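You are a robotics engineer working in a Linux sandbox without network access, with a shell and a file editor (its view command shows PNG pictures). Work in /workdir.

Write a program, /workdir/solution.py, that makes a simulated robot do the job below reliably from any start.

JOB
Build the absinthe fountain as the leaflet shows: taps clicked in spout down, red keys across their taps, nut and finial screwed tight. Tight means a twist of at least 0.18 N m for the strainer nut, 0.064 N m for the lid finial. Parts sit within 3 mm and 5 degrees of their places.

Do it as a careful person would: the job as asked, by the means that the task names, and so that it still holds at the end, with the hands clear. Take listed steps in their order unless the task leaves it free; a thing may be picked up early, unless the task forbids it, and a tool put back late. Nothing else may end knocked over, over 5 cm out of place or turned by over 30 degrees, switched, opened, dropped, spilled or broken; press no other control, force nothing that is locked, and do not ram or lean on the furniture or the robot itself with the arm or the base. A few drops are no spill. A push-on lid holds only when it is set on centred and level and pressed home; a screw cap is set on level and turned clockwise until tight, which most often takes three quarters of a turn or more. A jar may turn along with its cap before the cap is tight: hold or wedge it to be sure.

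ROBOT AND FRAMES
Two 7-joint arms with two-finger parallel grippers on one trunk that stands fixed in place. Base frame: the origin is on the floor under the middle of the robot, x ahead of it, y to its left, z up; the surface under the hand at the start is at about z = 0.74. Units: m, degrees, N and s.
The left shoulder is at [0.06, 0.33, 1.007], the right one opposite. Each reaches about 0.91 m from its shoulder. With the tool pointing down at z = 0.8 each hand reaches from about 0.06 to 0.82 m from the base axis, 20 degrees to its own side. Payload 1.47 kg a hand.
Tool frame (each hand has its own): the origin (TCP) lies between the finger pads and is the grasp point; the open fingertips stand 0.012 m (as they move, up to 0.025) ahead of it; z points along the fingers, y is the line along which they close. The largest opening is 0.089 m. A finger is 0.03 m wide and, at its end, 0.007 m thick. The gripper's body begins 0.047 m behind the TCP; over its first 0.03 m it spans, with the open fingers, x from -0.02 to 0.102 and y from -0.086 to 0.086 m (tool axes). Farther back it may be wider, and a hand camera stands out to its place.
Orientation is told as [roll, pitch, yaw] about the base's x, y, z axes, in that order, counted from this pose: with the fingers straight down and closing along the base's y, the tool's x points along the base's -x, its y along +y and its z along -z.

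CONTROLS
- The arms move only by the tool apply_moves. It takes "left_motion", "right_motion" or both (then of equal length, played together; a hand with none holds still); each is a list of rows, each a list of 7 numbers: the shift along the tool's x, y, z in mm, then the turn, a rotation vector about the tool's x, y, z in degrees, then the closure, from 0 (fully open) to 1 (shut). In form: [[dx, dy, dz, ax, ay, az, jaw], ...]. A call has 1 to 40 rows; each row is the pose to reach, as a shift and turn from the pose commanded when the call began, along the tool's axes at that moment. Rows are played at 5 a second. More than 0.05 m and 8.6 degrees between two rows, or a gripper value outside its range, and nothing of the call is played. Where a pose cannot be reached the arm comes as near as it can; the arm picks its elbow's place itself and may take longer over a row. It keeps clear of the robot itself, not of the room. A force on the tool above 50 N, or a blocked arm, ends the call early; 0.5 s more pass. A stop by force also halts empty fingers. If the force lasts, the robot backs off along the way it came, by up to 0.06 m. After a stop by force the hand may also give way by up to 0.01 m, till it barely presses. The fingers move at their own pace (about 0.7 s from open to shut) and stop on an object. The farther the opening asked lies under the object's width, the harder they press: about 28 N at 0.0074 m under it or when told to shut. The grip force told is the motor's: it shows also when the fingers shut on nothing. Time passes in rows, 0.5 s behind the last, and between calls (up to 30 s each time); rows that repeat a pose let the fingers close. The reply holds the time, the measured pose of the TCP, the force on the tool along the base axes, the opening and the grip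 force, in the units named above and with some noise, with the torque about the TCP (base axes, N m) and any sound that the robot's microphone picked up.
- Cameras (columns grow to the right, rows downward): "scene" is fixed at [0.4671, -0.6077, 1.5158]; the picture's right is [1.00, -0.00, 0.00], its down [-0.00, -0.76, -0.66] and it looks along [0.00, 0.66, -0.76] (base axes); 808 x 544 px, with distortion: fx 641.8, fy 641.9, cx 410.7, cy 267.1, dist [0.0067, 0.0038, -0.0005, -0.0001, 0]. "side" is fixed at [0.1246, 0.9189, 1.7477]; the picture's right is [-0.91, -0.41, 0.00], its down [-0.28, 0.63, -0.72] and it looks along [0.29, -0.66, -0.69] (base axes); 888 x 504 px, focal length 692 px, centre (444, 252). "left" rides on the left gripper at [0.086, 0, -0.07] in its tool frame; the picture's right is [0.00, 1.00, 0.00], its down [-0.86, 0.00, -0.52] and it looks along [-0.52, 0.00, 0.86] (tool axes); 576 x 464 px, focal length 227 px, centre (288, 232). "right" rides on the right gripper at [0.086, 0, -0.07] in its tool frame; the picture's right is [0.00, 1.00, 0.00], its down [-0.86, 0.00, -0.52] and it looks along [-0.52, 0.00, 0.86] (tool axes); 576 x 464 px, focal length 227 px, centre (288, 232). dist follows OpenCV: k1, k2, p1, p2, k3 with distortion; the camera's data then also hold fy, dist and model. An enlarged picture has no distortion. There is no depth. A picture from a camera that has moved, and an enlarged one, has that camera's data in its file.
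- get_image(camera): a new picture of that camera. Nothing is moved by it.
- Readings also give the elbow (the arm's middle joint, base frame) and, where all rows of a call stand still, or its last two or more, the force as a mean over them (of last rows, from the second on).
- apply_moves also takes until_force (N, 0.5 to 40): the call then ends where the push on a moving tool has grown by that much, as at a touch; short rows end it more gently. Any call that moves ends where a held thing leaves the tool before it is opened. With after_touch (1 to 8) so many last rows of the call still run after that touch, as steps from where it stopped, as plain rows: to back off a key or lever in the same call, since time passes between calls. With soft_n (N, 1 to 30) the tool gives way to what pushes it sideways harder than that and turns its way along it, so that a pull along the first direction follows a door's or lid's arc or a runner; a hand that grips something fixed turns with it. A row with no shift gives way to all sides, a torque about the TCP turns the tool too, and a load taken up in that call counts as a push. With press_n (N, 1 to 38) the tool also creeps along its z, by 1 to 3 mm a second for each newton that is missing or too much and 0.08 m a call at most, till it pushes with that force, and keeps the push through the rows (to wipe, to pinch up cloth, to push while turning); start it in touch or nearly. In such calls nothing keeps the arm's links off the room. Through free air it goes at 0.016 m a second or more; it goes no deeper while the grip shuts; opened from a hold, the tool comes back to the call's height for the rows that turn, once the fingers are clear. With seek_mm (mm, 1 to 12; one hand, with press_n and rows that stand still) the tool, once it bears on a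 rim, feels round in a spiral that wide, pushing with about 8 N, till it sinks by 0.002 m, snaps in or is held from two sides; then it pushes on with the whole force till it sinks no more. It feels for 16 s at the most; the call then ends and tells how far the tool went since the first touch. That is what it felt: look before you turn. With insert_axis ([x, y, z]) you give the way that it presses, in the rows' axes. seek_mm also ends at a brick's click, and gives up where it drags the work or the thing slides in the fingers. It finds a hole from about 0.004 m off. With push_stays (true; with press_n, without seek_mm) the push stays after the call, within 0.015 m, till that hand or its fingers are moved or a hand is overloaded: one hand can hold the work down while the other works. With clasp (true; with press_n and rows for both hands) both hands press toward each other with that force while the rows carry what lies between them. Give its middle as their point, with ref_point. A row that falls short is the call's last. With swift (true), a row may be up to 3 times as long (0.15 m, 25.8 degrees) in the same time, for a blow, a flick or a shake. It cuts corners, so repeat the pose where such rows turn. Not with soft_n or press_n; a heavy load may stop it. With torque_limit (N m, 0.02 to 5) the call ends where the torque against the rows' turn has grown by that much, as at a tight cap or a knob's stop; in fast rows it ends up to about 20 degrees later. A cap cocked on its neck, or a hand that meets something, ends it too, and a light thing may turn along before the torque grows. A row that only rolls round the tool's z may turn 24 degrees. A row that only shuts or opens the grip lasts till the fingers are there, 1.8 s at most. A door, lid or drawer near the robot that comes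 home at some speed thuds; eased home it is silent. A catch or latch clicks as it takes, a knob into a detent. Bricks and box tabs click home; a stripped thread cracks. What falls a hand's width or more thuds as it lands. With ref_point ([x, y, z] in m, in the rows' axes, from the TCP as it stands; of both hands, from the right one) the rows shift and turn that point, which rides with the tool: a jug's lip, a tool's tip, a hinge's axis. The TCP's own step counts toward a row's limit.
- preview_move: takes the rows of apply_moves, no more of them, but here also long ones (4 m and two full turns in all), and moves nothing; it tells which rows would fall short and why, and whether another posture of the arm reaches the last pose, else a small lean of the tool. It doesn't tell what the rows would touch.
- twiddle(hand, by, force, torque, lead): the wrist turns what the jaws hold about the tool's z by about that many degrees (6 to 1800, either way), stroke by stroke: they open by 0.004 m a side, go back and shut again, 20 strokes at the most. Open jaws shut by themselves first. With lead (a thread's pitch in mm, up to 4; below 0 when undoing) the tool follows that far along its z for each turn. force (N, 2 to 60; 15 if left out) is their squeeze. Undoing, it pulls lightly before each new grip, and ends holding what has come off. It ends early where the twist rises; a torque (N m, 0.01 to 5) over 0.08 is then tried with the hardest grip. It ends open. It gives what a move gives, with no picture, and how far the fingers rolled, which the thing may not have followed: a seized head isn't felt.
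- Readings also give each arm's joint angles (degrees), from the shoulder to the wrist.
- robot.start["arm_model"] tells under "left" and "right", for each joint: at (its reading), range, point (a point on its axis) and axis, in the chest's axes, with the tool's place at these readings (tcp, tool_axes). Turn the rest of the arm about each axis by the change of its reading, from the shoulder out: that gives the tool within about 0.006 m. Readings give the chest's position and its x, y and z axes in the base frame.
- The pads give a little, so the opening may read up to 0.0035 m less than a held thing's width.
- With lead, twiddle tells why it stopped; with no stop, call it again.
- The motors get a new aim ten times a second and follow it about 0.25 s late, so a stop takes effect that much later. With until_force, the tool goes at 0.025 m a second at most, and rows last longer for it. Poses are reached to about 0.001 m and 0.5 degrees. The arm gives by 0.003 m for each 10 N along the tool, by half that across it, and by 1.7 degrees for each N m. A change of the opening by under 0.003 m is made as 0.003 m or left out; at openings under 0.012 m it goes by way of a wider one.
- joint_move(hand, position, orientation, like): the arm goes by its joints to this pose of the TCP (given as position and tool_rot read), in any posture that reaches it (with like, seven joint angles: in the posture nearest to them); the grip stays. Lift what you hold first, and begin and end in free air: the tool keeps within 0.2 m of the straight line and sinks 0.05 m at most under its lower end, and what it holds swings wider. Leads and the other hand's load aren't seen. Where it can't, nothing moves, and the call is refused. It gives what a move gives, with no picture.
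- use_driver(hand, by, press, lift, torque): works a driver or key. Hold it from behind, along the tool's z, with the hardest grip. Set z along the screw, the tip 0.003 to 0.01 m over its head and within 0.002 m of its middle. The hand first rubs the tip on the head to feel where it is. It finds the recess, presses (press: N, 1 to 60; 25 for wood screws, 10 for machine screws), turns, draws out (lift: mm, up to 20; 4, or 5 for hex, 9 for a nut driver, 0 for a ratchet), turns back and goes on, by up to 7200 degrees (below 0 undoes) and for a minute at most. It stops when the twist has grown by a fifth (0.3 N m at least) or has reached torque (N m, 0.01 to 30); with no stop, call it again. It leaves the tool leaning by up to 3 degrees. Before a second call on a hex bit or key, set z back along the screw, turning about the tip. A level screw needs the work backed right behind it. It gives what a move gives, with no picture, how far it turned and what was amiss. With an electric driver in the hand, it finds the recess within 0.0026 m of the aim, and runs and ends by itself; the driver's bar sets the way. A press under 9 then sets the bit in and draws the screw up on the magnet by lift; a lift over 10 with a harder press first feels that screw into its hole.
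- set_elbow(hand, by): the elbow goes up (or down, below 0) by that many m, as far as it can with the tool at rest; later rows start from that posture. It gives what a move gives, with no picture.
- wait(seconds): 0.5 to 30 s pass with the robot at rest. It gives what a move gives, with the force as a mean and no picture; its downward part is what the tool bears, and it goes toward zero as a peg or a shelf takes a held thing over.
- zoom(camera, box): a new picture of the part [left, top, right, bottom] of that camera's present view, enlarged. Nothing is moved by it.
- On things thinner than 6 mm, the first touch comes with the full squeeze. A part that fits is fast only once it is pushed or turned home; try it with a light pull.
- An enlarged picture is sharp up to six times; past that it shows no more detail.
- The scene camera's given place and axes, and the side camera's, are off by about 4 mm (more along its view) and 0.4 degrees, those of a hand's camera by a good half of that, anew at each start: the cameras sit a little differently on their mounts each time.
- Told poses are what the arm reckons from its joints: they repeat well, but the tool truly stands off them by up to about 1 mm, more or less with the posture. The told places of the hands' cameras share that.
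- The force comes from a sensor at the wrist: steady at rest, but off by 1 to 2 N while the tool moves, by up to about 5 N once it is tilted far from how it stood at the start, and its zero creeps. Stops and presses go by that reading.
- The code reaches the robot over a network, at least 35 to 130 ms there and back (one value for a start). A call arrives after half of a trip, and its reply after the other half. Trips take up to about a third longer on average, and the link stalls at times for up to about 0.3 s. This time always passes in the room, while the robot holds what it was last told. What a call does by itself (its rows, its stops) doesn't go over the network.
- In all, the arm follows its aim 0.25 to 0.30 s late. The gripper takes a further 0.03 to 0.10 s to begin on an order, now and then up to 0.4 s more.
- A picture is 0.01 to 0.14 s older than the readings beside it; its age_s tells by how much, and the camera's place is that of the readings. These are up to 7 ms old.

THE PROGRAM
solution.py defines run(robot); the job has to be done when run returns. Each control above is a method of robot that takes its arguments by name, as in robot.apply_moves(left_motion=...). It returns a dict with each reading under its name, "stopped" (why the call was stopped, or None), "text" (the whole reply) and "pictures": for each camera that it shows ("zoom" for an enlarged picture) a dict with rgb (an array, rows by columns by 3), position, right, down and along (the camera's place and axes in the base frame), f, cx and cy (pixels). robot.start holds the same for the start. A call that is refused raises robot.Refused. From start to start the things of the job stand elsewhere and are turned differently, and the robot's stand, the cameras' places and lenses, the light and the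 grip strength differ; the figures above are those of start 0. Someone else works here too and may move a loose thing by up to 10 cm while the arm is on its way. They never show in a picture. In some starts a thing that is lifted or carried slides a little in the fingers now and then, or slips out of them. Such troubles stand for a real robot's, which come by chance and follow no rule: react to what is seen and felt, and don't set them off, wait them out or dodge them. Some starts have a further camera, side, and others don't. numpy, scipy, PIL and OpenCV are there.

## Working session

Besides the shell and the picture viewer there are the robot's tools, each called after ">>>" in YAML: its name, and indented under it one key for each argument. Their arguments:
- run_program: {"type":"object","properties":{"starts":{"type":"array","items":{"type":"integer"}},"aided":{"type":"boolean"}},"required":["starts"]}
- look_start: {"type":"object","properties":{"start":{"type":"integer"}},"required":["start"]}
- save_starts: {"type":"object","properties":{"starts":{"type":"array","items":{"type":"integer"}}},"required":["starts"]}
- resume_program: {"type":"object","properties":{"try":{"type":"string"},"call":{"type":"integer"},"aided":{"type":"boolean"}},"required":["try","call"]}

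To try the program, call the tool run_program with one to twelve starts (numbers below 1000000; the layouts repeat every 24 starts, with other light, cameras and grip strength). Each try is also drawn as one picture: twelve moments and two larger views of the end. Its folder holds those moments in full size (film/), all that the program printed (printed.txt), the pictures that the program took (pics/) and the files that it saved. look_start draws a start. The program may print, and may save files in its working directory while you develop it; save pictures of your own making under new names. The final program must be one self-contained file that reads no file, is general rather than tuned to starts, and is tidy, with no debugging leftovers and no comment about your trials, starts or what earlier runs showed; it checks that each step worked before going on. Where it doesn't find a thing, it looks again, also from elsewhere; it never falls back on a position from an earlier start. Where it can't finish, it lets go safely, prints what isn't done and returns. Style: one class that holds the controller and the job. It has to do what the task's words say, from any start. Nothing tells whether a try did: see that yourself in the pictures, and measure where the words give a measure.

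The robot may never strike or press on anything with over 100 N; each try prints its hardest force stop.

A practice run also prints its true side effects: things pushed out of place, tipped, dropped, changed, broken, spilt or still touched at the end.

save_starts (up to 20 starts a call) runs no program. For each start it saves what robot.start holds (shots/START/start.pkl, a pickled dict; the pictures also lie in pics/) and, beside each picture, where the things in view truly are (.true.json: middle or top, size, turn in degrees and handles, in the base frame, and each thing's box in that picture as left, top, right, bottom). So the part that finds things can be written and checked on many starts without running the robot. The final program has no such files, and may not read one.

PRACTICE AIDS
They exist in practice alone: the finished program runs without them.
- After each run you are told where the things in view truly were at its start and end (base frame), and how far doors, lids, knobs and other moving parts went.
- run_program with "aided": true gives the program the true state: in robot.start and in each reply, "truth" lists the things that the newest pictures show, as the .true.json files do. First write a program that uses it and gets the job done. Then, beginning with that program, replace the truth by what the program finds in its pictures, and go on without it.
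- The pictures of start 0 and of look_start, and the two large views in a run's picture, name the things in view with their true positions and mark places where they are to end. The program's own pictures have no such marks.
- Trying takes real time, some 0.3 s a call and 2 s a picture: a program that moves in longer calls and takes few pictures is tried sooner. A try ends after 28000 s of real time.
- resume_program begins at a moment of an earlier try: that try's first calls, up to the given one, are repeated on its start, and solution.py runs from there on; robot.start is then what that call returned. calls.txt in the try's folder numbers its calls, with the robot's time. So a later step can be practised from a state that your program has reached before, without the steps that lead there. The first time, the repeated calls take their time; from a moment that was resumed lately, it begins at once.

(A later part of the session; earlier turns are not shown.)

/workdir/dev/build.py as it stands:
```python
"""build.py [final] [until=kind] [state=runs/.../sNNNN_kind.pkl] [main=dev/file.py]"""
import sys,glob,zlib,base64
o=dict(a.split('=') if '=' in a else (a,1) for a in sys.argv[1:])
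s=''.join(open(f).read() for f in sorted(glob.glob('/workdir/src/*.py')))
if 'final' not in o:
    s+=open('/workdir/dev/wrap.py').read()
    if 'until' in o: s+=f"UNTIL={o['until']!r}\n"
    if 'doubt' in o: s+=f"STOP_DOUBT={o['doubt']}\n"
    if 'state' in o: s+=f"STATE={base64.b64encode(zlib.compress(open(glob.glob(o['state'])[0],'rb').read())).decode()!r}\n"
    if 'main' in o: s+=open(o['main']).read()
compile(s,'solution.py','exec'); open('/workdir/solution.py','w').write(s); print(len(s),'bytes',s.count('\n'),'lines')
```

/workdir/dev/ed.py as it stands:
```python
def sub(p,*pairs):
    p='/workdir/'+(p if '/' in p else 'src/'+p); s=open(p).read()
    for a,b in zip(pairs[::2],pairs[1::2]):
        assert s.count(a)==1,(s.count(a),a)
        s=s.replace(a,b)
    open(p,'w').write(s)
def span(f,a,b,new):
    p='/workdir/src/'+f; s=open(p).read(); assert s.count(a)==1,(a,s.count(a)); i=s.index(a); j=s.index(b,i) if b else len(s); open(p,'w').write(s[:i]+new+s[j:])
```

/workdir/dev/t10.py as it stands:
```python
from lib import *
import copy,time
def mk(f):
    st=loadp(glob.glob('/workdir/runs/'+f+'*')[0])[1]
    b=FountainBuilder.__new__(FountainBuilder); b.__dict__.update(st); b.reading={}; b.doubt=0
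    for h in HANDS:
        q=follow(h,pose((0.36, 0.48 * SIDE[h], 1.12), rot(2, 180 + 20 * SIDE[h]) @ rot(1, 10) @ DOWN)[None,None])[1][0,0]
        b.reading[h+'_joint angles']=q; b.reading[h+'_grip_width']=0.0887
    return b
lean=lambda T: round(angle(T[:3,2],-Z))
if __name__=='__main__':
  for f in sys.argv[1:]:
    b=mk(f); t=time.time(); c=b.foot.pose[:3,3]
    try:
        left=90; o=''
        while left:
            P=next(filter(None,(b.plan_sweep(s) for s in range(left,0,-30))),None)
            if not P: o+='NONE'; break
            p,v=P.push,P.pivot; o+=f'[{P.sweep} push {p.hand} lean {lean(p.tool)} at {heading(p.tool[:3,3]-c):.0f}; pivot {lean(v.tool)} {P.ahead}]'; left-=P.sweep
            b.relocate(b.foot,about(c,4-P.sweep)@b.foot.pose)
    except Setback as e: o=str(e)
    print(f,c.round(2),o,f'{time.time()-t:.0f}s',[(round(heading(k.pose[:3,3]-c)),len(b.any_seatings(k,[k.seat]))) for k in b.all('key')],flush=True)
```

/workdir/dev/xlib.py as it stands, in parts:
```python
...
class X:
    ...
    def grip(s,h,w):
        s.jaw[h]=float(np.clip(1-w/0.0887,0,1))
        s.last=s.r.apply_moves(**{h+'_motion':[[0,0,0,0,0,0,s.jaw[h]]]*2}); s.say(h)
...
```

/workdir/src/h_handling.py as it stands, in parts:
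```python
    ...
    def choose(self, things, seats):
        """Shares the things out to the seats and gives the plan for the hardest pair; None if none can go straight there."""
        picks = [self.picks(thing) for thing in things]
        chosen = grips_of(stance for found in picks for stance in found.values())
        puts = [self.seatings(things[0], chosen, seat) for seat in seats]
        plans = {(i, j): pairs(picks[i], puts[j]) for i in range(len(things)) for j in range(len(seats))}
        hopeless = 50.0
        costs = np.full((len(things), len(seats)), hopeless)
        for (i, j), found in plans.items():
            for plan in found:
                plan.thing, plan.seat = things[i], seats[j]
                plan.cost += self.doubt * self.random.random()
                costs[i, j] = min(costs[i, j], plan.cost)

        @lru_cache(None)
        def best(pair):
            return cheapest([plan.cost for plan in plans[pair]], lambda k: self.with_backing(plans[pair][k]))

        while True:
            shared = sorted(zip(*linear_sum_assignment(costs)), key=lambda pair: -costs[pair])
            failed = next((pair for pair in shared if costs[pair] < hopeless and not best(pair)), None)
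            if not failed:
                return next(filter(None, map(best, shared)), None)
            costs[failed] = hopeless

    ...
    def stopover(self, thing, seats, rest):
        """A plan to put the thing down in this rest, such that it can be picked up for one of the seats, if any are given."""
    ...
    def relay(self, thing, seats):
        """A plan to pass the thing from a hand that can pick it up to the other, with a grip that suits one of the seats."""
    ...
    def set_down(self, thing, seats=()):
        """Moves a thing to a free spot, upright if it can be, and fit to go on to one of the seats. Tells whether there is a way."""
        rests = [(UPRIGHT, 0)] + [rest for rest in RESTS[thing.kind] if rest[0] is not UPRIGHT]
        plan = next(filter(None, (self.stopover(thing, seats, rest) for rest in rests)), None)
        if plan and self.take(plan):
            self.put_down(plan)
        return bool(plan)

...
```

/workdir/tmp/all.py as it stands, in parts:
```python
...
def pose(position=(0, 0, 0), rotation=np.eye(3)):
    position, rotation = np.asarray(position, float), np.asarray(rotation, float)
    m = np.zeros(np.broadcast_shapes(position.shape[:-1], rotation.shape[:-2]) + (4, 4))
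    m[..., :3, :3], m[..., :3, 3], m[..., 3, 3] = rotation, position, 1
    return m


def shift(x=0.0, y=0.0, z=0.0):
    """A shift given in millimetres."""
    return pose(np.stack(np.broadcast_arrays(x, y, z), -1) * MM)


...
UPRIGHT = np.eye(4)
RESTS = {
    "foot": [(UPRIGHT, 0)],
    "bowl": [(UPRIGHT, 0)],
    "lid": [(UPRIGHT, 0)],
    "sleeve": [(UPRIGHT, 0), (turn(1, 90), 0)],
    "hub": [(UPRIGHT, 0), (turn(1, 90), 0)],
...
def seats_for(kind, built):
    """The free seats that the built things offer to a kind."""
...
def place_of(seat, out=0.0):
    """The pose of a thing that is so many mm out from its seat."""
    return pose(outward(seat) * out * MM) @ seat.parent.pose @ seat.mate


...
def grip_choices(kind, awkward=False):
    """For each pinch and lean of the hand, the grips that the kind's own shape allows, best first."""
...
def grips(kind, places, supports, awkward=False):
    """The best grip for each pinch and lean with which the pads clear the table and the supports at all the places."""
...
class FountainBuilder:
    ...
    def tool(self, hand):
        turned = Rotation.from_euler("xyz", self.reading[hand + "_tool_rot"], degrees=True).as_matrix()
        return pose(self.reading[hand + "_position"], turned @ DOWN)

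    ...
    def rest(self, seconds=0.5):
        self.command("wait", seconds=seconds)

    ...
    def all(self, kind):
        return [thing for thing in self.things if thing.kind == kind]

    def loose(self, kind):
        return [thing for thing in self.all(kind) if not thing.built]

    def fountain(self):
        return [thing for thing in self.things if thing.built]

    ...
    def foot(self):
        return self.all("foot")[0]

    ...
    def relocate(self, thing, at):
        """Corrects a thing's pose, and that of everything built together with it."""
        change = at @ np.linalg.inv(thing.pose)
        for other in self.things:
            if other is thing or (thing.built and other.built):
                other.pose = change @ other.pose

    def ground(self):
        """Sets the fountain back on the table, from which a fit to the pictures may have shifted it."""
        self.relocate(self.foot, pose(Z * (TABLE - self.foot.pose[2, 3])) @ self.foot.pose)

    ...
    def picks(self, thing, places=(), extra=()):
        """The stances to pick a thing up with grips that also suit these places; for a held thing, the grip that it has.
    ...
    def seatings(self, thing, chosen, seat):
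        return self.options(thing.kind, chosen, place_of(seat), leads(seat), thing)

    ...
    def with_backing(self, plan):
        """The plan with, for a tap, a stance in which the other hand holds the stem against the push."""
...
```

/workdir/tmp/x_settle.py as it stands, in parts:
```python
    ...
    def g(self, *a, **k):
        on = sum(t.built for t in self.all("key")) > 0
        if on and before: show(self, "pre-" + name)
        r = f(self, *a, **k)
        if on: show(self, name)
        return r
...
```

```bash
cd /workdir/dev; cat > e_tmp.py <<'EOF'
from ed import *
sub('h_handling.py','''        rests = [(UPRIGHT, 0)] + [rest for rest in RESTS[thing.kind] if rest[0] is not UPRIGHT]
''','''        rests = sorted((rest for rest in RESTS[thing.kind] if not rest[1]), key=lambda rest: rest[0] is not UPRIGHT)
''','''            shared = sorted(zip(*linear_sum_assignment(costs)), key=lambda pair: -costs[pair])
''','''            stuck = (costs >= hopeless).all(1, keepdims=True)
            shared = sorted(zip(*linear_sum_assignment(costs + 2 * stuck * costs.min(0))), key=lambda pair: -costs[pair])
''','''        """Shares the things out to the seats and gives the plan for the hardest pair; None if none can go straight there."""
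''','''        """Shares the things out to the seats and gives the plan for the hardest pair; None if none can go straight there.

        A thing that can't go straight to any seat is left the easiest one.
        """
''')
EOF
python3 e_tmp.py; cat > t16.py <<'EOF'
from t10 import *
b=mk('061_start14/s0324'); b.ground(); seats=seats_for('tap',b.fountain()); things=b.loose('tap')
p=b.choose(things,seats); print(p.thing.pose[:3,3].round(3),place_of(p.seat)[:3,3].round(3),flush=True)
t=things[3]
for s in seats:
    t0=time.time()
    r=[b.stopover(t,[s],rest) for rest in RESTS['tap']]; q=b.relay(t,[s])
    print(place_of(s)[:3,3].round(3),[x and round(x.cost,1) for x in r],q and round(q.cost,1),round(time.time()-t0),flush=True)
EOF
timeout 550 python3 t16.py
```

```text
[0.456 0.126 0.766] [ 0.741 -0.008  0.893]
[ 0.6   -0.014  0.893] [None, None] 7.8 20
[ 0.674 -0.081  0.893] [None, None] None 10
[ 0.741 -0.008  0.893] [None, None] None 2
[0.668 0.059 0.893] [None, None] 8.0 10
```

```bash
cd /workdir; python3 dev/build.py final; python3 - <<'EOF'
import re,ast
s=open('/workdir/solution.py').read(); t=ast.parse(s)
names=[n.name for n in ast.walk(t) if isinstance(n,(ast.FunctionDef,ast.ClassDef))]+[x.id for n in t.body if isinstance(n,ast.Assign) for y in n.targets for x in ast.walk(y) if isinstance(x,ast.Name)]
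print([n for n in names if len(re.findall(r'\b'+n+r'\b',s))<2])
print([a for a in set(re.findall(r'self\.(\w+) =',s)) if len(re.findall(r'\.'+a+r'\b',s))<2], max(map(len,s.split('\n'))))
EOF
python3 -m pyflakes solution.py 2>&1 | head; cp -r src bak/src_069; python3 dev/build.py
```

```text
118387 bytes 2343 lines
['run', '__init__', 'Y']
[] 147
python3.13: No module named pyflakes
124831 bytes 2435 lines
```

>>> run_program:
  starts: [43,20,21,22,23,38]

```text
start 43: the program ran to its end; ended at 2788 s after 1531 calls; force stops 0; side effects: none; picture: runs/069_start43/film.png
truly, at the start (base frame, m): stem sleeve middle [0.772, -0.169, 0.79], turned -142.0 degrees; tap hub middle [0.605, -0.146, 0.755], turned -176.0 degrees; tap key middle [0.691, -0.114, 0.755], turned 6.0 degrees; tap key middle [0.652, -0.254, 0.756], turned 43.0 degrees; tap key middle [0.574, 0.005, 0.756], turned 163.0 degrees; tap key middle [0.732, -0.244, 0.756], turned -126.0 degrees; bowl seal middle [0.68, -0.124, 0.744], turned 162.0 degrees; fountain bowl middle [0.788, 0.19, 0.782], turned -173.0 degrees; fountain lid middle [0.703, 0.335, 0.765], turned 72.0 degrees; drip tap middle [0.521, 0.261, 0.761], turned -93.0 degrees; drip tap middle [0.518, 0.209, 0.761], turned -93.0 degrees; drip tap middle [0.516, 0.157, 0.761], turned -93.0 degrees; drip tap middle [0.513, 0.105, 0.761], turned -93.0 degrees; strainer nut middle [0.482, -0.262, 0.752], turned 61.0 degrees; lid finial middle [0.598, 0.048, 0.751], turned -44.0 degrees; key holder middle [0.52, -0.095, 0.748], turned -90.0 degrees
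truly, at the end (base frame, m): stem sleeve middle [0.687, 0.044, 0.83], turned -119.0 degrees; tap hub middle [0.687, 0.044, 0.895], turned -180.0 degrees; tap key middle [0.616, 0.044, 0.906], turned 91.0 degrees; tap key middle [0.687, -0.027, 0.906], turned -180.0 degrees; tap key middle [0.687, 0.115, 0.906], turned 1.0 degrees; tap key middle [0.758, 0.045, 0.906], turned -91.0 degrees; bowl seal middle [0.687, 0.044, 0.914], turned 174.0 degrees; fountain bowl middle [0.686, 0.043, 0.961], turned 160.0 degrees; fountain lid middle [0.688, 0.044, 1.022], turned 20.0 degrees; drip tap middle [0.627, 0.044, 0.889], turned -90.0 degrees; drip tap middle [0.686, 0.104, 0.889], turned -180.0 degrees; drip tap middle [0.687, -0.015, 0.889], turned 0.0 degrees; drip tap middle [0.746, 0.044, 0.889], turned 90.0 degrees; strainer nut middle [0.686, 0.044, 0.957], turned -137.0 degrees; lid finial middle [0.688, 0.044, 1.053], turned 145.0 degrees; carrying post middle [0.52, 0.485, 0.825], turned 90.0 degrees
296 s: the sleeve sits: 0.8 mm, 0.3 degrees
342 s: the hub isn't where it was
542 s: the hub sits: 2.9 mm, 0.8 degrees
700 s: the tap sits: 1.8 mm, 1.1 degrees
818 s: the tap sits: 1.2 mm, 0.3 degrees
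933 s: the tap sits: 1.0 mm, 0.3 degrees
1046 s: the tap sits: 0.5 mm, 0.5 degrees
1132 s: the hub is in the middle of its play
1216 s: the key sits: 1.1 mm, 0.3 degrees
1294 s: the key sits: 0.6 mm, 0.4 degrees
1369 s: the key sits: 0.5 mm, 1.4 degrees
1378 s: no hand can get the key to its seat
1555 s: the key sits: 0.3 mm, 0.3 degrees
1629 s: the seal is off its seat: 3.1 mm, 1.0 degrees
1654 s: the seal sits: 0.4 mm, 0.4 degrees
1721 s: the bowl sits: 1.6 mm, 0.1 degrees
1770 s: the nut slipped out of the right hand
2225 s: the nut is tight at 0.36 N m
2252 s: the nut sits: 1.2 mm, 0.8 degrees
2375 s: the lid sits: 1.7 mm, 0.2 degrees
2632 s: the finial is tight at 0.12 N m
2646 s: the finial sits: 0.4 mm, 0.3 degrees
2716 s: the key sits: 0.4 mm, 1.7 degrees
2736 s: the key sits: 0.6 mm, 0.6 degrees
2758 s: the key sits: 0.1 mm, 1.3 degrees
2778 s: the key sits: 0.5 mm, 0.2 degrees
2788 s: the fountain is built
calls 1531 real 3741 cpu 716

start 20: the program ran to its end; ended at 2673 s after 1434 calls; force stops 0; side effects: none; picture: runs/069_start20/film.png
truly, at the start (base frame, m): stem sleeve middle [0.508, -0.278, 0.79], turned -124.0 degrees; tap hub middle [0.499, -0.2, 0.755], turned -154.0 degrees; tap key middle [0.41, -0.282, 0.756], turned 140.0 degrees; tap key middle [0.467, -0.031, 0.756], turned 120.0 degrees; tap key middle [0.505, 0.047, 0.756], turned -154.0 degrees; tap key middle [0.533, -0.066, 0.756], turned 9.0 degrees; bowl seal middle [0.655, -0.094, 0.744], turned -153.0 degrees; fountain bowl middle [0.695, 0.193, 0.782], turned -63.0 degrees; fountain lid middle [0.578, 0.343, 0.765], turned 92.0 degrees; drip tap middle [0.429, 0.257, 0.761], turned -94.0 degrees; drip tap middle [0.426, 0.205, 0.761], turned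 -94.0 degrees; drip tap middle [0.422, 0.153, 0.761], turned -94.0 degrees; drip tap middle [0.418, 0.102, 0.761], turned -94.0 degrees; strainer nut middle [0.671, -0.218, 0.752], turned 63.0 degrees; lid finial middle [0.74, -0.203, 0.751], turned -40.0 degrees; tap holder middle [0.43, 0.179, 0.748], turned -94.0 degrees
truly, at the end (base frame, m): stem sleeve middle [0.621, 0.042, 0.83], turned -92.0 degrees; tap hub middle [0.621, 0.042, 0.895], turned 180.0 degrees; tap key middle [0.621, -0.029, 0.906], turned 0.0 degrees; tap key middle [0.621, 0.113, 0.906], turned -178.0 degrees; tap key middle [0.692, 0.042, 0.906], turned -89.0 degrees; tap key middle [0.55, 0.042, 0.906], turned 90.0 degrees; bowl seal middle [0.621, 0.042, 0.914], turned 178.0 degrees; fountain bowl middle [0.621, 0.042, 0.961], turned -49.0 degrees; fountain lid middle [0.623, 0.042, 1.022], turned 82.0 degrees; drip tap middle [0.621, 0.101, 0.889], turned 180.0 degrees; drip tap middle [0.562, 0.042, 0.889], turned -90.0 degrees; drip tap middle [0.621, -0.017, 0.889], turned 0.0 degrees; drip tap middle [0.68, 0.042, 0.889], turned 90.0 degrees; strainer nut middle [0.621, 0.042, 0.957], turned 114.0 degrees; lid finial middle [0.623, 0.042, 1.053], turned -131.0 degrees; carrying post middle [0.42, 0.485, 0.825], turned 90.0 degrees
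204 s: the sleeve sits: 0.7 mm, 0.2 degrees
306 s: the hub sits: 1.9 mm, 0.3 degrees
478 s: the tap sits: 2.2 mm, 0.4 degrees
602 s: the tap sits: 1.1 mm, 0.3 degrees
741 s: the tap sits: 0.7 mm, 0.5 degrees
862 s: the tap sits: 0.4 mm, 0.8 degrees
959 s: the hub is in the middle of its play
1084 s: the key sits: 0.4 mm, 1.0 degrees
1175 s: the key is off its seat: 0.2 mm, 3.2 degrees
1197 s: the key is off its seat: 0.5 mm, 2.9 degrees
1240 s: the key sits: 0.4 mm, 1.8 degrees
1312 s: the key sits: 0.5 mm, 1.1 degrees
1385 s: the key sits: 0.7 mm, 0.7 degrees
1458 s: the seal sits: 0.5 mm, 0.4 degrees
1562 s: the bowl sits: 1.1 mm, 0.2 degrees
1649 s: no way for the left arm
2054 s: the nut is tight at 0.35 N m
2086 s: the nut sits: 1.1 mm, 0.9 degrees
2211 s: the lid sits: 2.0 mm, 0.2 degrees
2510 s: the finial is tight at 0.12 N m
2522 s: the finial sits: 0.3 mm, 0.2 degrees
2591 s: the key sits: 0.9 mm, 0.5 degrees
2613 s: the key sits: 0.2 mm, 1.3 degrees
2637 s: the key sits: 0.6 mm, 0.6 degrees
2661 s: the key sits: 0.3 mm, 1.8 degrees
2672 s: the fountain is built
calls 1434 real 3727 cpu 729

start 21: the program ran to its end; ended at 3062 s after 1626 calls; force stops 0; side effects: none; picture: runs/069_start21/film.png
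truly, at the start (base frame, m): stem sleeve middle [0.735, 0.212, 0.79], turned -110.0 degrees; tap hub middle [0.56, -0.1, 0.755], turned 99.0 degrees; tap key middle [0.521, -0.158, 0.756], turned 7.0 degrees; tap key middle [0.377, -0.024, 0.756], turned -5.0 degrees; tap key middle [0.485, -0.082, 0.756], turned -7.0 degrees; tap key middle [0.55, -0.227, 0.756], turned 159.0 degrees; bowl seal middle [0.49, -0.02, 0.744], turned -34.0 degrees; fountain bowl middle [0.72, 0.332, 0.782], turned 56.0 degrees; fountain lid middle [0.559, 0.25, 0.765], turned 82.0 degrees; drip tap middle [0.435, 0.294, 0.761], turned -93.0 degrees; drip tap middle [0.432, 0.242, 0.761], turned -93.0 degrees; drip tap middle [0.429, 0.191, 0.761], turned -93.0 degrees; drip tap middle [0.426, 0.139, 0.761], turned -93.0 degrees; strainer nut middle [0.687, -0.053, 0.752], turned 107.0 degrees; lid finial middle [0.766, 0.073, 0.751], turned 36.0 degrees; carrying post middle [0.42, 0.535, 0.825], turned 90.0 degrees
truly, at the end (base frame, m): stem sleeve middle [0.621, 0.091, 0.83], turned -136.0 degrees; tap hub middle [0.621, 0.092, 0.895], turned -92.0 degrees; tap key middle [0.55, 0.094, 0.906], turned -92.0 degrees; tap key middle [0.623, 0.163, 0.906], turned 179.0 degrees; tap key middle [0.692, 0.089, 0.906], turned 90.0 degrees; tap key middle [0.619, 0.021, 0.906], turned 177.0 degrees; bowl seal middle [0.621, 0.091, 0.914], turned 112.0 degrees; fountain bowl middle [0.622, 0.091, 0.961], turned 39.0 degrees; fountain lid middle [0.622, 0.09, 1.022], turned 68.0 degrees; drip tap middle [0.622, 0.151, 0.889], turned 178.0 degrees; drip tap middle [0.562, 0.093, 0.889], turned -92.0 degrees; drip tap middle [0.619, 0.032, 0.889], turned -2.0 degrees; drip tap middle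 [0.68, 0.09, 0.889], turned 88.0 degrees; strainer nut middle [0.621, 0.092, 0.957], turned -79.0 degrees; lid finial middle [0.622, 0.09, 1.053], turned -127.0 degrees; carrying post middle [0.42, 0.535, 0.825], turned 90.0 degrees
385 s: the sleeve sits: 0.7 mm, 0.2 degrees
491 s: the hub sits: 1.5 mm, 0.3 degrees
651 s: the tap sits: 1.9 mm, 0.5 degrees
792 s: the tap sits: 0.4 mm, 0.1 degrees
911 s: the tap sits: 0.6 mm, 0.3 degrees
1041 s: the tap sits: 0.9 mm, 0.5 degrees
1133 s: the hub is in the middle of its play
1249 s: the key is off its seat: 1.0 mm, 3.5 degrees
1269 s: the key is off its seat: 0.5 mm, 3.5 degrees
1310 s: the key sits: 0.8 mm, 1.9 degrees
1384 s: the key is off its seat: 3.8 mm, 0.6 degrees
1408 s: the key sits: 1.1 mm, 0.6 degrees
1492 s: the key sits: 0.3 mm, 0.1 degrees
1566 s: the key sits: 0.1 mm, 1.2 degrees
1638 s: the seal sits: 1.1 mm, 0.3 degrees
1650 s: no bowl was found
1877 s: the bowl sits: 0.7 mm, 0.1 degrees
1914 s: the nut isn't where it was
2386 s: the nut is tight at 0.26 N m
2409 s: the nut sits: 0.5 mm, 0.7 degrees
2523 s: the lid sits: 1.1 mm, 0.2 degrees
2753 s: the finial is tight at 0.14 N m
2768 s: the finial sits: 0.2 mm, 0.0 degrees
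2840 s: the key is off its seat: 0.5 mm, 4.6 degrees
2887 s: the key sits: 0.8 mm, 0.5 degrees
2914 s: the key is off its seat: 0.7 mm, 3.1 degrees
2961 s: the key sits: 0.4 mm, 1.2 degrees
2984 s: the key sits: 0.4 mm, 2.1 degrees
3008 s: the key is off its seat: 0.4 mm, 4.1 degrees
3051 s: the key sits: 0.3 mm, 0.7 degrees
3062 s: the fountain is built
calls 1626 real 4054 cpu 868

start 22: the program ran to its end; ended at 2278 s after 1277 calls; force stops 0; side effects: none; picture: runs/069_start22/film.png
truly, at the start (base frame, m): stem sleeve middle [0.731, -0.099, 0.79], turned -162.0 degrees; tap hub middle [0.508, -0.062, 0.755], turned 57.0 degrees; tap key middle [0.505, 0.123, 0.756], turned -40.0 degrees; tap key middle [0.541, -0.139, 0.756], turned 27.0 degrees; tap key middle [0.487, -0.196, 0.756], turned 128.0 degrees; tap key middle [0.392, 0.092, 0.756], turned -42.0 degrees; bowl seal middle [0.621, -0.196, 0.744], turned 173.0 degrees; fountain bowl middle [0.623, 0.367, 0.782], turned -144.0 degrees; fountain lid middle [0.447, 0.406, 0.765], turned 89.0 degrees; drip tap middle [0.425, 0.305, 0.761], turned -93.0 degrees; drip tap middle [0.422, 0.253, 0.761], turned -93.0 degrees; drip tap middle [0.42, 0.201, 0.761], turned -93.0 degrees; drip tap middle [0.417, 0.149, 0.761], turned -93.0 degrees; strainer nut middle [0.647, -0.109, 0.752], turned -129.0 degrees; lid finial middle [0.665, -0.047, 0.751], turned -55.0 degrees; tap holder middle [0.427, 0.227, 0.748], turned -93.0 degrees
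truly, at the end (base frame, m): stem sleeve middle [0.62, 0.09, 0.83], turned -146.0 degrees; tap hub middle [0.62, 0.091, 0.895], turned 180.0 degrees; tap key middle [0.549, 0.091, 0.906], turned -90.0 degrees; tap key middle [0.692, 0.09, 0.906], turned 90.0 degrees; tap key middle [0.62, 0.02, 0.906], turned 180.0 degrees; tap key middle [0.621, 0.162, 0.906], turned -1.0 degrees; bowl seal middle [0.62, 0.09, 0.914], turned -176.0 degrees; fountain bowl middle [0.619, 0.091, 0.961], turned 140.0 degrees; fountain lid middle [0.619, 0.09, 1.022], turned -164.0 degrees; drip tap middle [0.62, 0.15, 0.889], turned 180.0 degrees; drip tap middle [0.561, 0.091, 0.889], turned -90.0 degrees; drip tap middle [0.62, 0.031, 0.889], turned 0.0 degrees; drip tap middle [0.679, 0.09, 0.889], turned 90.0 degrees; strainer nut middle [0.62, 0.091, 0.957], turned -54.0 degrees; lid finial middle [0.619, 0.09, 1.053], turned -83.0 degrees; carrying post middle [0.42, 0.535, 0.825], turned 90.0 degrees
208 s: the sleeve sits: 0.6 mm, 0.3 degrees
306 s: the hub sits: 1.0 mm, 0.5 degrees
462 s: the tap sits: 1.0 mm, 0.9 degrees
596 s: the tap sits: 0.9 mm, 0.9 degrees
721 s: the tap sits: 0.7 mm, 0.5 degrees
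824 s: the tap sits: 0.5 mm, 0.4 degrees
912 s: the hub is in the middle of its play
1005 s: the key sits: 0.6 mm, 0.2 degrees
1076 s: the key sits: 1.1 mm, 1.1 degrees
1138 s: the key sits: 0.7 mm, 0.5 degrees
1218 s: the key sits: 0.3 mm, 0.3 degrees
1290 s: the seal sits: 0.4 mm, 0.5 degrees
1358 s: the bowl sits: 0.6 mm, 0.2 degrees
1673 s: the nut is tight at 0.24 N m
1683 s: the nut sits: 0.3 mm, 1.1 degrees
1792 s: the lid sits: 1.4 mm, 0.1 degrees
2106 s: the finial is tight at 0.12 N m
2120 s: the finial sits: 0.3 mm, 0.3 degrees
2194 s: the key sits: 0.5 mm, 0.1 degrees
2217 s: the key sits: 0.4 mm, 0.7 degrees
2242 s: the key sits: 0.6 mm, 0.6 degrees
2266 s: the key sits: 0.6 mm, 0.5 degrees
2278 s: the fountain is built
calls 1277 real 3136 cpu 505

start 23: the program ran to its end; ended at 1517 s after 727 calls; force stops 0; side effects: none; picture: runs/069_start23/film.png
truly, at the start (base frame, m): stem sleeve middle [0.577, -0.378, 0.79], turned 22.0 degrees; tap hub middle [0.688, -0.341, 0.755], turned 46.0 degrees; tap key middle [0.577, -0.149, 0.756], turned 3.0 degrees; tap key middle [0.837, -0.126, 0.756], turned -73.0 degrees; tap key middle [0.585, -0.099, 0.756], turned 131.0 degrees; tap key middle [0.498, -0.034, 0.756], turned -150.0 degrees; bowl seal middle [0.583, -0.252, 0.744], turned 76.0 degrees; fountain bowl middle [0.725, -0.222, 0.782], turned -165.0 degrees; fountain lid middle [0.724, 0.14, 0.765], turned -55.0 degrees; drip tap middle [0.544, 0.232, 0.761], turned -79.0 degrees; drip tap middle [0.554, 0.181, 0.761], turned -79.0 degrees; drip tap middle [0.564, 0.13, 0.761], turned -79.0 degrees; drip tap middle [0.575, 0.079, 0.761], turned -79.0 degrees; strainer nut middle [0.841, 0.032, 0.752], turned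 -178.0 degrees; lid finial middle [0.781, -0.347, 0.751], turned -161.0 degrees; key holder middle [0.52, -0.195, 0.748], turned -90.0 degrees
truly, at the end (base frame, m): stem sleeve middle [0.685, -0.065, 0.83], turned 140.0 degrees; tap hub middle [0.686, -0.065, 0.895], turned 0.0 degrees; tap key middle [0.577, -0.149, 0.756], turned 3.0 degrees; tap key middle [0.837, -0.126, 0.756], turned -73.0 degrees; tap key middle [0.585, -0.099, 0.756], turned 131.0 degrees; tap key middle [0.498, -0.034, 0.756], turned -150.0 degrees; bowl seal middle [0.583, -0.252, 0.744], turned 76.0 degrees; fountain bowl middle [0.725, -0.222, 0.782], turned -165.0 degrees; fountain lid middle [0.724, 0.14, 0.765], turned -55.0 degrees; drip tap middle [0.627, -0.064, 0.889], turned -90.0 degrees; drip tap middle [0.687, -0.005, 0.889], turned 180.0 degrees; drip tap middle [0.564, 0.13, 0.761], turned -79.0 degrees; drip tap middle [0.686, -0.124, 0.889], turned 0.0 degrees; strainer nut middle [0.674, 0.288, 0.752], turned 95.0 degrees; lid finial middle [0.781, -0.347, 0.751], turned -161.0 degrees; carrying post middle [0.52, 0.385, 0.825], turned 90.0 degrees
326 s: the sleeve sits: 1.6 mm, 0.2 degrees
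430 s: the hub sits: 2.0 mm, 0.1 degrees
601 s: the tap sits: 0.5 mm, 0.4 degrees
732 s: the tap sits: 1.7 mm, 0.4 degrees
859 s: the tap sits: 0.7 mm, 0.9 degrees
869 s: no hand can get the tap to its seat
978 s: no hand can get the tap to its seat
1094 s: no hand can get the tap to its seat
1205 s: no hand can get the tap to its seat
1306 s: no hand can get the tap to its seat
1407 s: no hand can get the tap to its seat
1507 s: no hand can get the tap to its seat
1517 s: not done: tap, key, seal, bowl, nut, lid, finial
calls 727 real 1890 cpu 541

start 38: the program ran to its end; ended at 2408 s after 1348 calls; force stops 0; side effects: none; picture: runs/069_start38/film.png
truly, at the start (base frame, m): stem sleeve middle [0.504, -0.295, 0.79], turned -77.0 degrees; tap hub middle [0.71, -0.179, 0.755], turned 173.0 degrees; tap key middle [0.796, 0.013, 0.756], turned 59.0 degrees; tap key middle [0.453, -0.006, 0.756], turned -118.0 degrees; tap key middle [0.603, -0.308, 0.756], turned -154.0 degrees; tap key middle [0.741, -0.324, 0.756], turned -161.0 degrees; bowl seal middle [0.653, -0.288, 0.744], turned -96.0 degrees; fountain bowl middle [0.742, 0.203, 0.782], turned -166.0 degrees; fountain lid middle [0.584, 0.179, 0.765], turned 90.0 degrees; drip tap middle [0.464, 0.231, 0.761], turned -88.0 degrees; drip tap middle [0.466, 0.179, 0.761], turned -88.0 degrees; drip tap middle [0.468, 0.127, 0.761], turned -88.0 degrees; drip tap middle [0.47, 0.075, 0.761], turned -88.0 degrees; strainer nut middle [0.568, -0.159, 0.752], turned 67.0 degrees; lid finial middle [0.545, 0.032, 0.751], turned 136.0 degrees; key holder middle [0.47, -0.145, 0.748], turned -90.0 degrees
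truly, at the end (base frame, m): stem sleeve middle [0.671, -0.009, 0.83], turned -53.0 degrees; tap hub middle [0.671, -0.009, 0.895], turned -179.0 degrees; tap key middle [0.67, 0.062, 0.906], turned -2.0 degrees; tap key middle [0.6, -0.011, 0.906], turned -88.0 degrees; tap key middle [0.673, -0.08, 0.906], turned 0.0 degrees; tap key middle [0.743, -0.007, 0.906], turned -88.0 degrees; bowl seal middle [0.672, -0.009, 0.914], turned -48.0 degrees; fountain bowl middle [0.672, -0.009, 0.961], turned -168.0 degrees; fountain lid middle [0.672, -0.009, 1.022], turned 48.0 degrees; drip tap middle [0.67, 0.05, 0.889], turned -179.0 degrees; drip tap middle [0.672, -0.069, 0.889], turned 1.0 degrees; drip tap middle [0.612, -0.011, 0.889], turned -89.0 degrees; drip tap middle [0.73, -0.008, 0.889], turned 91.0 degrees; strainer nut middle [0.671, -0.009, 0.957], turned -148.0 degrees; lid finial middle [0.672, -0.009, 1.053], turned -172.0 degrees; carrying post middle [0.47, 0.435, 0.825], turned 90.0 degrees
256 s: the sleeve sits: 0.5 mm, 0.1 degrees
363 s: the hub sits: 1.9 mm, 0.8 degrees
528 s: the tap sits: 1.3 mm, 0.4 degrees
666 s: the tap sits: 0.6 mm, 0.6 degrees
800 s: the tap sits: 1.0 mm, 0.3 degrees
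924 s: the tap sits: 0.7 mm, 0.7 degrees
1014 s: the hub is in the middle of its play
1107 s: the key sits: 1.1 mm, 1.0 degrees
1180 s: the key sits: 0.5 mm, 1.1 degrees
1262 s: the key sits: 0.7 mm, 0.7 degrees
1332 s: the key sits: 0.8 mm, 0.9 degrees
1402 s: the seal sits: 0.9 mm, 0.7 degrees
1474 s: the bowl sits: 0.8 mm, 0.2 degrees
1811 s: the nut is tight at 0.33 N m
1825 s: the nut sits: 0.1 mm, 0.3 degrees
1941 s: the lid sits: 2.3 mm, 0.1 degrees
2189 s: the finial is tight at 0.16 N m
2203 s: the finial sits: 0.3 mm, 0.6 degrees
2274 s: the key sits: 2.8 mm, 2.9 degrees
2301 s: the key sits: 0.9 mm, 0.1 degrees
2321 s: the key sits: 0.6 mm, 0.1 degrees
2350 s: the key is off its seat: 0.7 mm, 8.0 degrees
2397 s: the key sits: 0.4 mm, 1.3 degrees
2408 s: the fountain is built
calls 1348 real 3362 cpu 562
```

```bash
cd /workdir; grep -E "^==|survey" runs/069_start23/log.txt | cut -c1-330 | head -40; ls runs/069_start23/s0*
```

```text
== step sleeve at call 0 clock 0.0 real 0 cpu 1
   survey foot(723,-61,0;0.59) bowl(727,-224,0;0.52) lid(726,140,0;0.71) sleeve(579,-378,0;0.53) hub(690,-341,0;0.41) nut(808,32,88;0.68) key(579,-149,0;0.57) key(587,-99,0;0.57) key(839,-126,0;0.55) key(500,-34,0;0.52) finial(526,404,100;0.34) tap holder(566,157,0;0.65) tap(555,128,0;0.50) tap(534,230,0;0.50) tap(544,179,0;0.50
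== step sleeve at call 44 clock 82.6 real 159 cpu 43
== take nut at [0.808 0.032 0.75 ] w=22 left lean 32 cost 3.2 -> left lean 32 cost 1.9 STOPOVER
== take sleeve at [ 0.579 -0.378  0.741] w=31.6 right lean 50 cost 1.7 -> right lean 50 cost 1.2 
== #174 326s the sleeve sits: 1.6 mm, 0.2 degrees
== step hub at call 174 clock 325.8 real 386 cpu 82
== take hub at [ 0.69  -0.341  0.741] w=54 right lean 10 cost 1.5 -> right lean 10 cost 1.0 
== #243 430s the hub sits: 2.0 mm, 0.1 degrees
== step tap at call 243 clock 430.2 real 500 cpu 96
== take tap at [0.544 0.179 0.764] w=6 left lean 10 cost 1.6 -> left lean 10 cost 1.3 
== #344 601s the tap sits: 0.5 mm, 0.4 degrees
== step tap at call 344 clock 600.9 real 724 cpu 139
== take tap at [0.565 0.077 0.765] w=6 right lean 35 cost 1.8 -> right lean 35 cost 1.3 
== #423 732s the tap sits: 1.7 mm, 0.4 degrees
== step tap at call 423 clock 732.3 real 911 cpu 165
== take tap at [0.534 0.23  0.764] w=6 left lean 15 cost 1.9 -> left lean 15 cost 0.9 
== #492 859s the tap sits: 0.7 mm, 0.9 degrees
== step tap at call 492 clock 858.6 real 1087 cpu 200
== #496 869s SETBACK no hand can get the tap to its seat
== step tap at call 496 clock 868.8 real 1099 cpu 205
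   survey foot(689,-66,0;0.59) bowl(729,-224,0;0.50) lid(726,140,0;0.71) nut(642,288,88;0.62) key(839,-126,0;0.58) key(579,-149,0;0.55) key(500,-34,0;0.50) key(587,-99,0;0.45) finial(780,-329,100;0.43) tap holder(566,157,0;0.73) tap(555,128,0;0.50) key holder(522,-195,0;0.74) seal(584,-252,0;0.58)
== step tap at call 531 clock 948.7 real 1202 cpu 253
== #535 978s SETBACK no hand can get the tap to its seat
== step tap at call 535 clock 978.3 real 1230 cpu 257
   survey foot(688,-66,0;0.59) bowl(727,-224,0;0.53) lid(726,140,0;0.73) nut(642,287,88;0.62) key(840,-126,0;0.56) key(579,-150,0;0.54) key(587,-99,0;0.53) key(500,-34,0;0.46) finial(781,-329,100;0.43) tap holder(567,156,0;0.73) tap(554,127,0;0.50) key holder(522,-195,0;0.70) seal(584,-252,0;0.62)
== step tap at call 568 clock 1058.0 real 1354 cpu 319
== #572 1094s SETBACK no hand can get the tap to its seat
== step tap at call 572 clock 1093.7 real 1381 cpu 324
   survey foot(689,-65,0;0.59) bowl(727,-223,0;0.55) lid(726,140,0;0.68) nut(642,286,88;0.58) key(579,-149,0;0.54) key(587,-99,0;0.53) key(840,-126,0;0.52) key(500,-34,0;0.48) finial(782,-329,100;0.49) tap holder(567,157,0;0.73) tap(555,128,0;0.51) key holder(522,-195,0;0.77) seal(584,-251,0;0.65)
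== step tap at call 606 clock 1172.9 real 1491 cpu 379
== #610 1205s SETBACK no hand can get the tap to its seat
== step tap at call 610 clock 1204.6 real 1517 cpu 384
   survey foot(687,-67,0;0.59) bowl(727,-223,0;0.56) lid(726,140,0;0.72) nut(641,287,88;0.60) key(579,-149,0;0.58) key(587,-99,0;0.56) key(500,-34,0;0.54) key(839,-126,0;0.54) finial(782,-329,100;0.52) tap holder(567,156,0;0.71) tap(555,128,0;0.50) key holder(522,-195,0;0.76) seal(584,-251,0;0.63)
== step tap at call 643 clock 1283.9 real 1621 cpu 430
== #647 1306s SETBACK no hand can get the tap to its seat
== step tap at call 647 clock 1306.0 real 1638 cpu 435
   survey foot(688,-66,0;0.59) bowl(727,-224,0;0.45) lid(726,140,0;0.72) nut(641,288,88;0.59) key(839,-125,0;0.55) key(580,-149,0;0.52) key(501,-33,0;0.51) key(587,-98,0;0.51) finial(782,-329,100;0.47) tap holder(566,157,0;0.74) tap(555,128,0;0.50) key holder(523,-194,0;0.75) seal(585,-251,0;0.61)
== step tap at call 681 clock 1378.8 real 1747 cpu 484
== #687 1407s SETBACK no hand can get the tap to its seat
runs/069_start23/s0000_sleeve.pkl
runs/069_start23/s0044_sleeve.pkl
runs/069_start23/s0174_hub.pkl
runs/069_start23/s0243_tap.pkl
runs/069_start23/s0344_tap.pkl
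runs/069_start23/s0423_tap.pkl
runs/069_start23/s0492_tap.pkl
runs/069_start23/s0496_tap.pkl
runs/069_start23/s0531_tap.pkl
runs/069_start23/s0535_tap.pkl
runs/069_start23/s0568_tap.pkl
runs/069_start23/s0572_tap.pkl
runs/069_start23/s0606_tap.pkl
runs/069_start23/s0610_tap.pkl
runs/069_start23/s0643_tap.pkl
runs/069_start23/s0647_tap.pkl
runs/069_start23/s0681_tap.pkl
runs/069_start23/s0687_tap.pkl
runs/069_start23/s0720_tap.pkl
```

View /workdir/runs/069_start23/film.png

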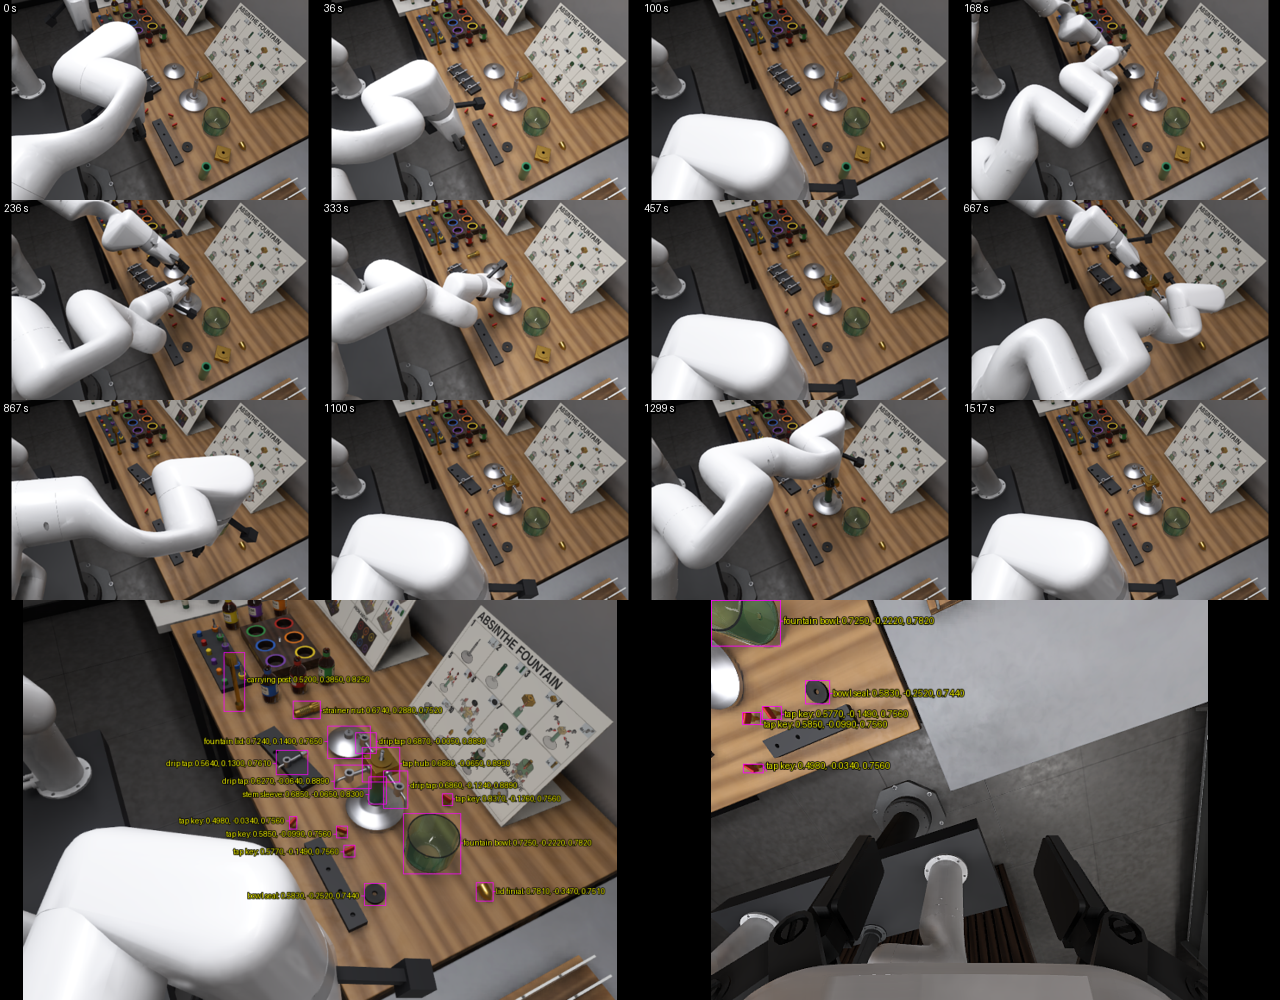

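```bash
cd /workdir/dev; cat > t17.py <<'EOF'
from t10 import *
b=mk(sys.argv[1]); seats=seats_for('tap',b.fountain()); things=b.loose('tap')
far=max(seats,key=lambda s:place_of(s)[0,3]); print(b.foot.pose[:3,3].round(3),place_of(far)[:3,3].round(3))
G=[c.grips[0] for c in grip_choices('tap')]
def tl(g): # lean in tap frame: + = pointing toward the peg
    z=g.tool[:3,2]; return round(np.degrees(np.arctan2(z[0],-z[2]))), round(np.sign(g.tool[1,1]))
for dx in (0,-20,-40,-60):
    c=copy.deepcopy(b); c.relocate(c.foot,shift(dx)@c.foot.pose); s=max(seats_for('tap',c.fountain()),key=lambda s:place_of(s)[0,3])
    puts=c.seatings(things[0],G,s)
    print(dx,[(p.hand[0],p.grip.width,tl(p.grip),round(p.cost,1),bool(c.with_backing(Record(thing=things[0],seat=s,put=p,cost=0)))) for p in puts.values()],flush=True)
for t in things:
    P=b.picks(t); print(t.pose[:3,3].round(3),[(p.hand[0],tl(p.grip)) for p in P.values() if p.grip.width==6 and tl(p.grip)[0]<=10])
EOF
timeout 550 python3 t17.py 069_start23/s0243 | sed 's/np.float64//g'
```

```text
[ 0.686 -0.065  0.74 ] [ 0.756 -0.065  0.893]
0 [('r', 6, (-25, 1), (1.6), True), ('r', 6, (-30, 1), (1.3), False), ('r', 6, (-35, 1), (2.1), False)]
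-20 [('l', 6, (-35, 1), (3.1), False), ('r', 6, (-20, 1), (1.6), True), ('r', 6, (-25, 1), (1.2), True), ('r', 6, (-30, 1), (1.2), False), ('r', 6, (-35, 1), (2.0), False), ('r', 6, (-20, -1), (3.1), False)]
-40 [('l', 6, (-30, 1), (2.2), False), ('l', 6, (-35, 1), (2.4), False), ('r', 6, (-15, 1), (1.6), True), ('r', 6, (-20, 1), (1.2), True), ('r', 6, (-25, 1), (1.1), True), ('r', 6, (-30, 1), (1.1), False), ('r', 6, (-35, 1), (2.0), False), ('r', 6, (-20, -1), (2.6), False), ('r', 6, (-15, -1), (2.1), False)]
-60 [('l', 6, (-25, 1), (2.2), True), ('l', 6, (-30, 1), (1.5), False), ('l', 6, (-35, 1), (2.1), False), ('r', 6, (-10, 1), (1.7), True), ('r', 6, (-15, 1), (1.1), True), ('r', 6, (-20, 1), (1.1), True), ('r', 6, (-25, 1), (1.1), True), ('r', 6, (-30, 1), (1.1), False), ('r', 6, (-35, 1), (1.9), False), ('r', 6, (-20, -1), (2.4), False), ('r', 6, (-15, -1), (1.5), False), ('r', 6, (-10, -1), (2.1), True)]
[0.555 0.128 0.764] [('l', (10, 1)), ('l', (5, 1)), ('l', (0, 1)), ('l', (-5, 1)), ('l', (-10, 1)), ('l', (-15, 1)), ('l', (-20, 1)), ('l', (-25, 1)), ('l', (-30, 1)), ('l', (-35, 1)), ('l', (-40, 1)), ('l', (-40, -1)), ('l', (-35, -1)), ('l', (-30, -1)), ('l', (-25, -1)), ('l', (-20, -1)), ('l', (-15, -1)), ('l', (-10, -1)), ('l', (-5, -1)), ('l', (0, -1)), ('l', (5, -1)), ('l', (10, -1)), ('r', (10, 1)), ('r', (5, 1)), ('r', (0, 1)), ('r', (-5, 1)), ('r', (-10, 1)), ('r', (-10, -1)), ('r', (-5, -1)), ('r', (0, -1)), ('r', (5, -1)), ('r', (10, -1))]
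[0.534 0.23  0.764] [('l', (10, 1)), ('l', (5, 1)), ('l', (0, 1)), ('l', (-5, 1)), ('l', (-10, 1)), ('l', (-15, 1)), ('l', (-20, 1)), ('l', (-25, 1)), ('l', (-30, 1)), ('l', (-35, 1)), ('l', (-40, 1)), ('l', (-40, -1)), ('l', (-35, -1)), ('l', (-30, -1)), ('l', (-25, -1)), ('l', (-20, -1)), ('l', (-15, -1)), ('l', (-10, -1)), ('l', (-5, -1)), ('l', (0, -1)), ('l', (5, -1)), ('l', (10, -1)), ('r', (10, 1)), ('r', (5, 1)), ('r', (0, 1)), ('r', (0, -1)), ('r', (5, -1)), ('r', (10, -1))]
[0.544 0.179 0.764] [('l', (10, 1)), ('l', (5, 1)), ('l', (0, 1)), ('l', (-5, 1)), ('l', (-10, 1)), ('l', (-15, 1)), ('l', (-20, 1)), ('l', (-25, 1)), ('l', (-30, 1)), ('l', (-35, 1)), ('l', (-40, 1)), ('l', (-40, -1)), ('l', (-35, -1)), ('l', (-30, -1)), ('l', (-25, -1)), ('l', (-20, -1)), ('l', (-15, -1)), ('l', (-10, -1)), ('l', (-5, -1)), ('l', (0, -1)), ('l', (5, -1)), ('l', (10, -1)), ('r', (10, 1)), ('r', (5, 1)), ('r', (0, 1)), ('r', (-5, 1)), ('r', (-5, -1)), ('r', (0, -1)), ('r', (5, -1)), ('r', (10, -1))]
[0.565 0.077 0.765] [('l', (10, 1)), ('l', (5, 1)), ('l', (0, 1)), ('l', (-5, 1)), ('l', (-10, 1)), ('l', (-15, 1)), ('l', (-20, 1)), ('l', (-25, 1)), ('l', (-30, 1)), ('l', (-35, 1)), ('l', (-35, -1)), ('l', (-30, -1)), ('l', (-25, -1)), ('l', (-20, -1)), ('l', (-15, -1)), ('l', (-10, -1)), ('l', (-5, -1)), ('l', (0, -1)), ('l', (5, -1)), ('l', (10, -1)), ('r', (10, 1)), ('r', (5, 1)), ('r', (0, 1)), ('r', (-5, 1)), ('r', (-10, 1)), ('r', (-15, 1)), ('r', (-15, -1)), ('r', (-10, -1)), ('r', (-5, -1)), ('r', (0, -1)), ('r', (5, -1)), ('r', (10, -1))]
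```

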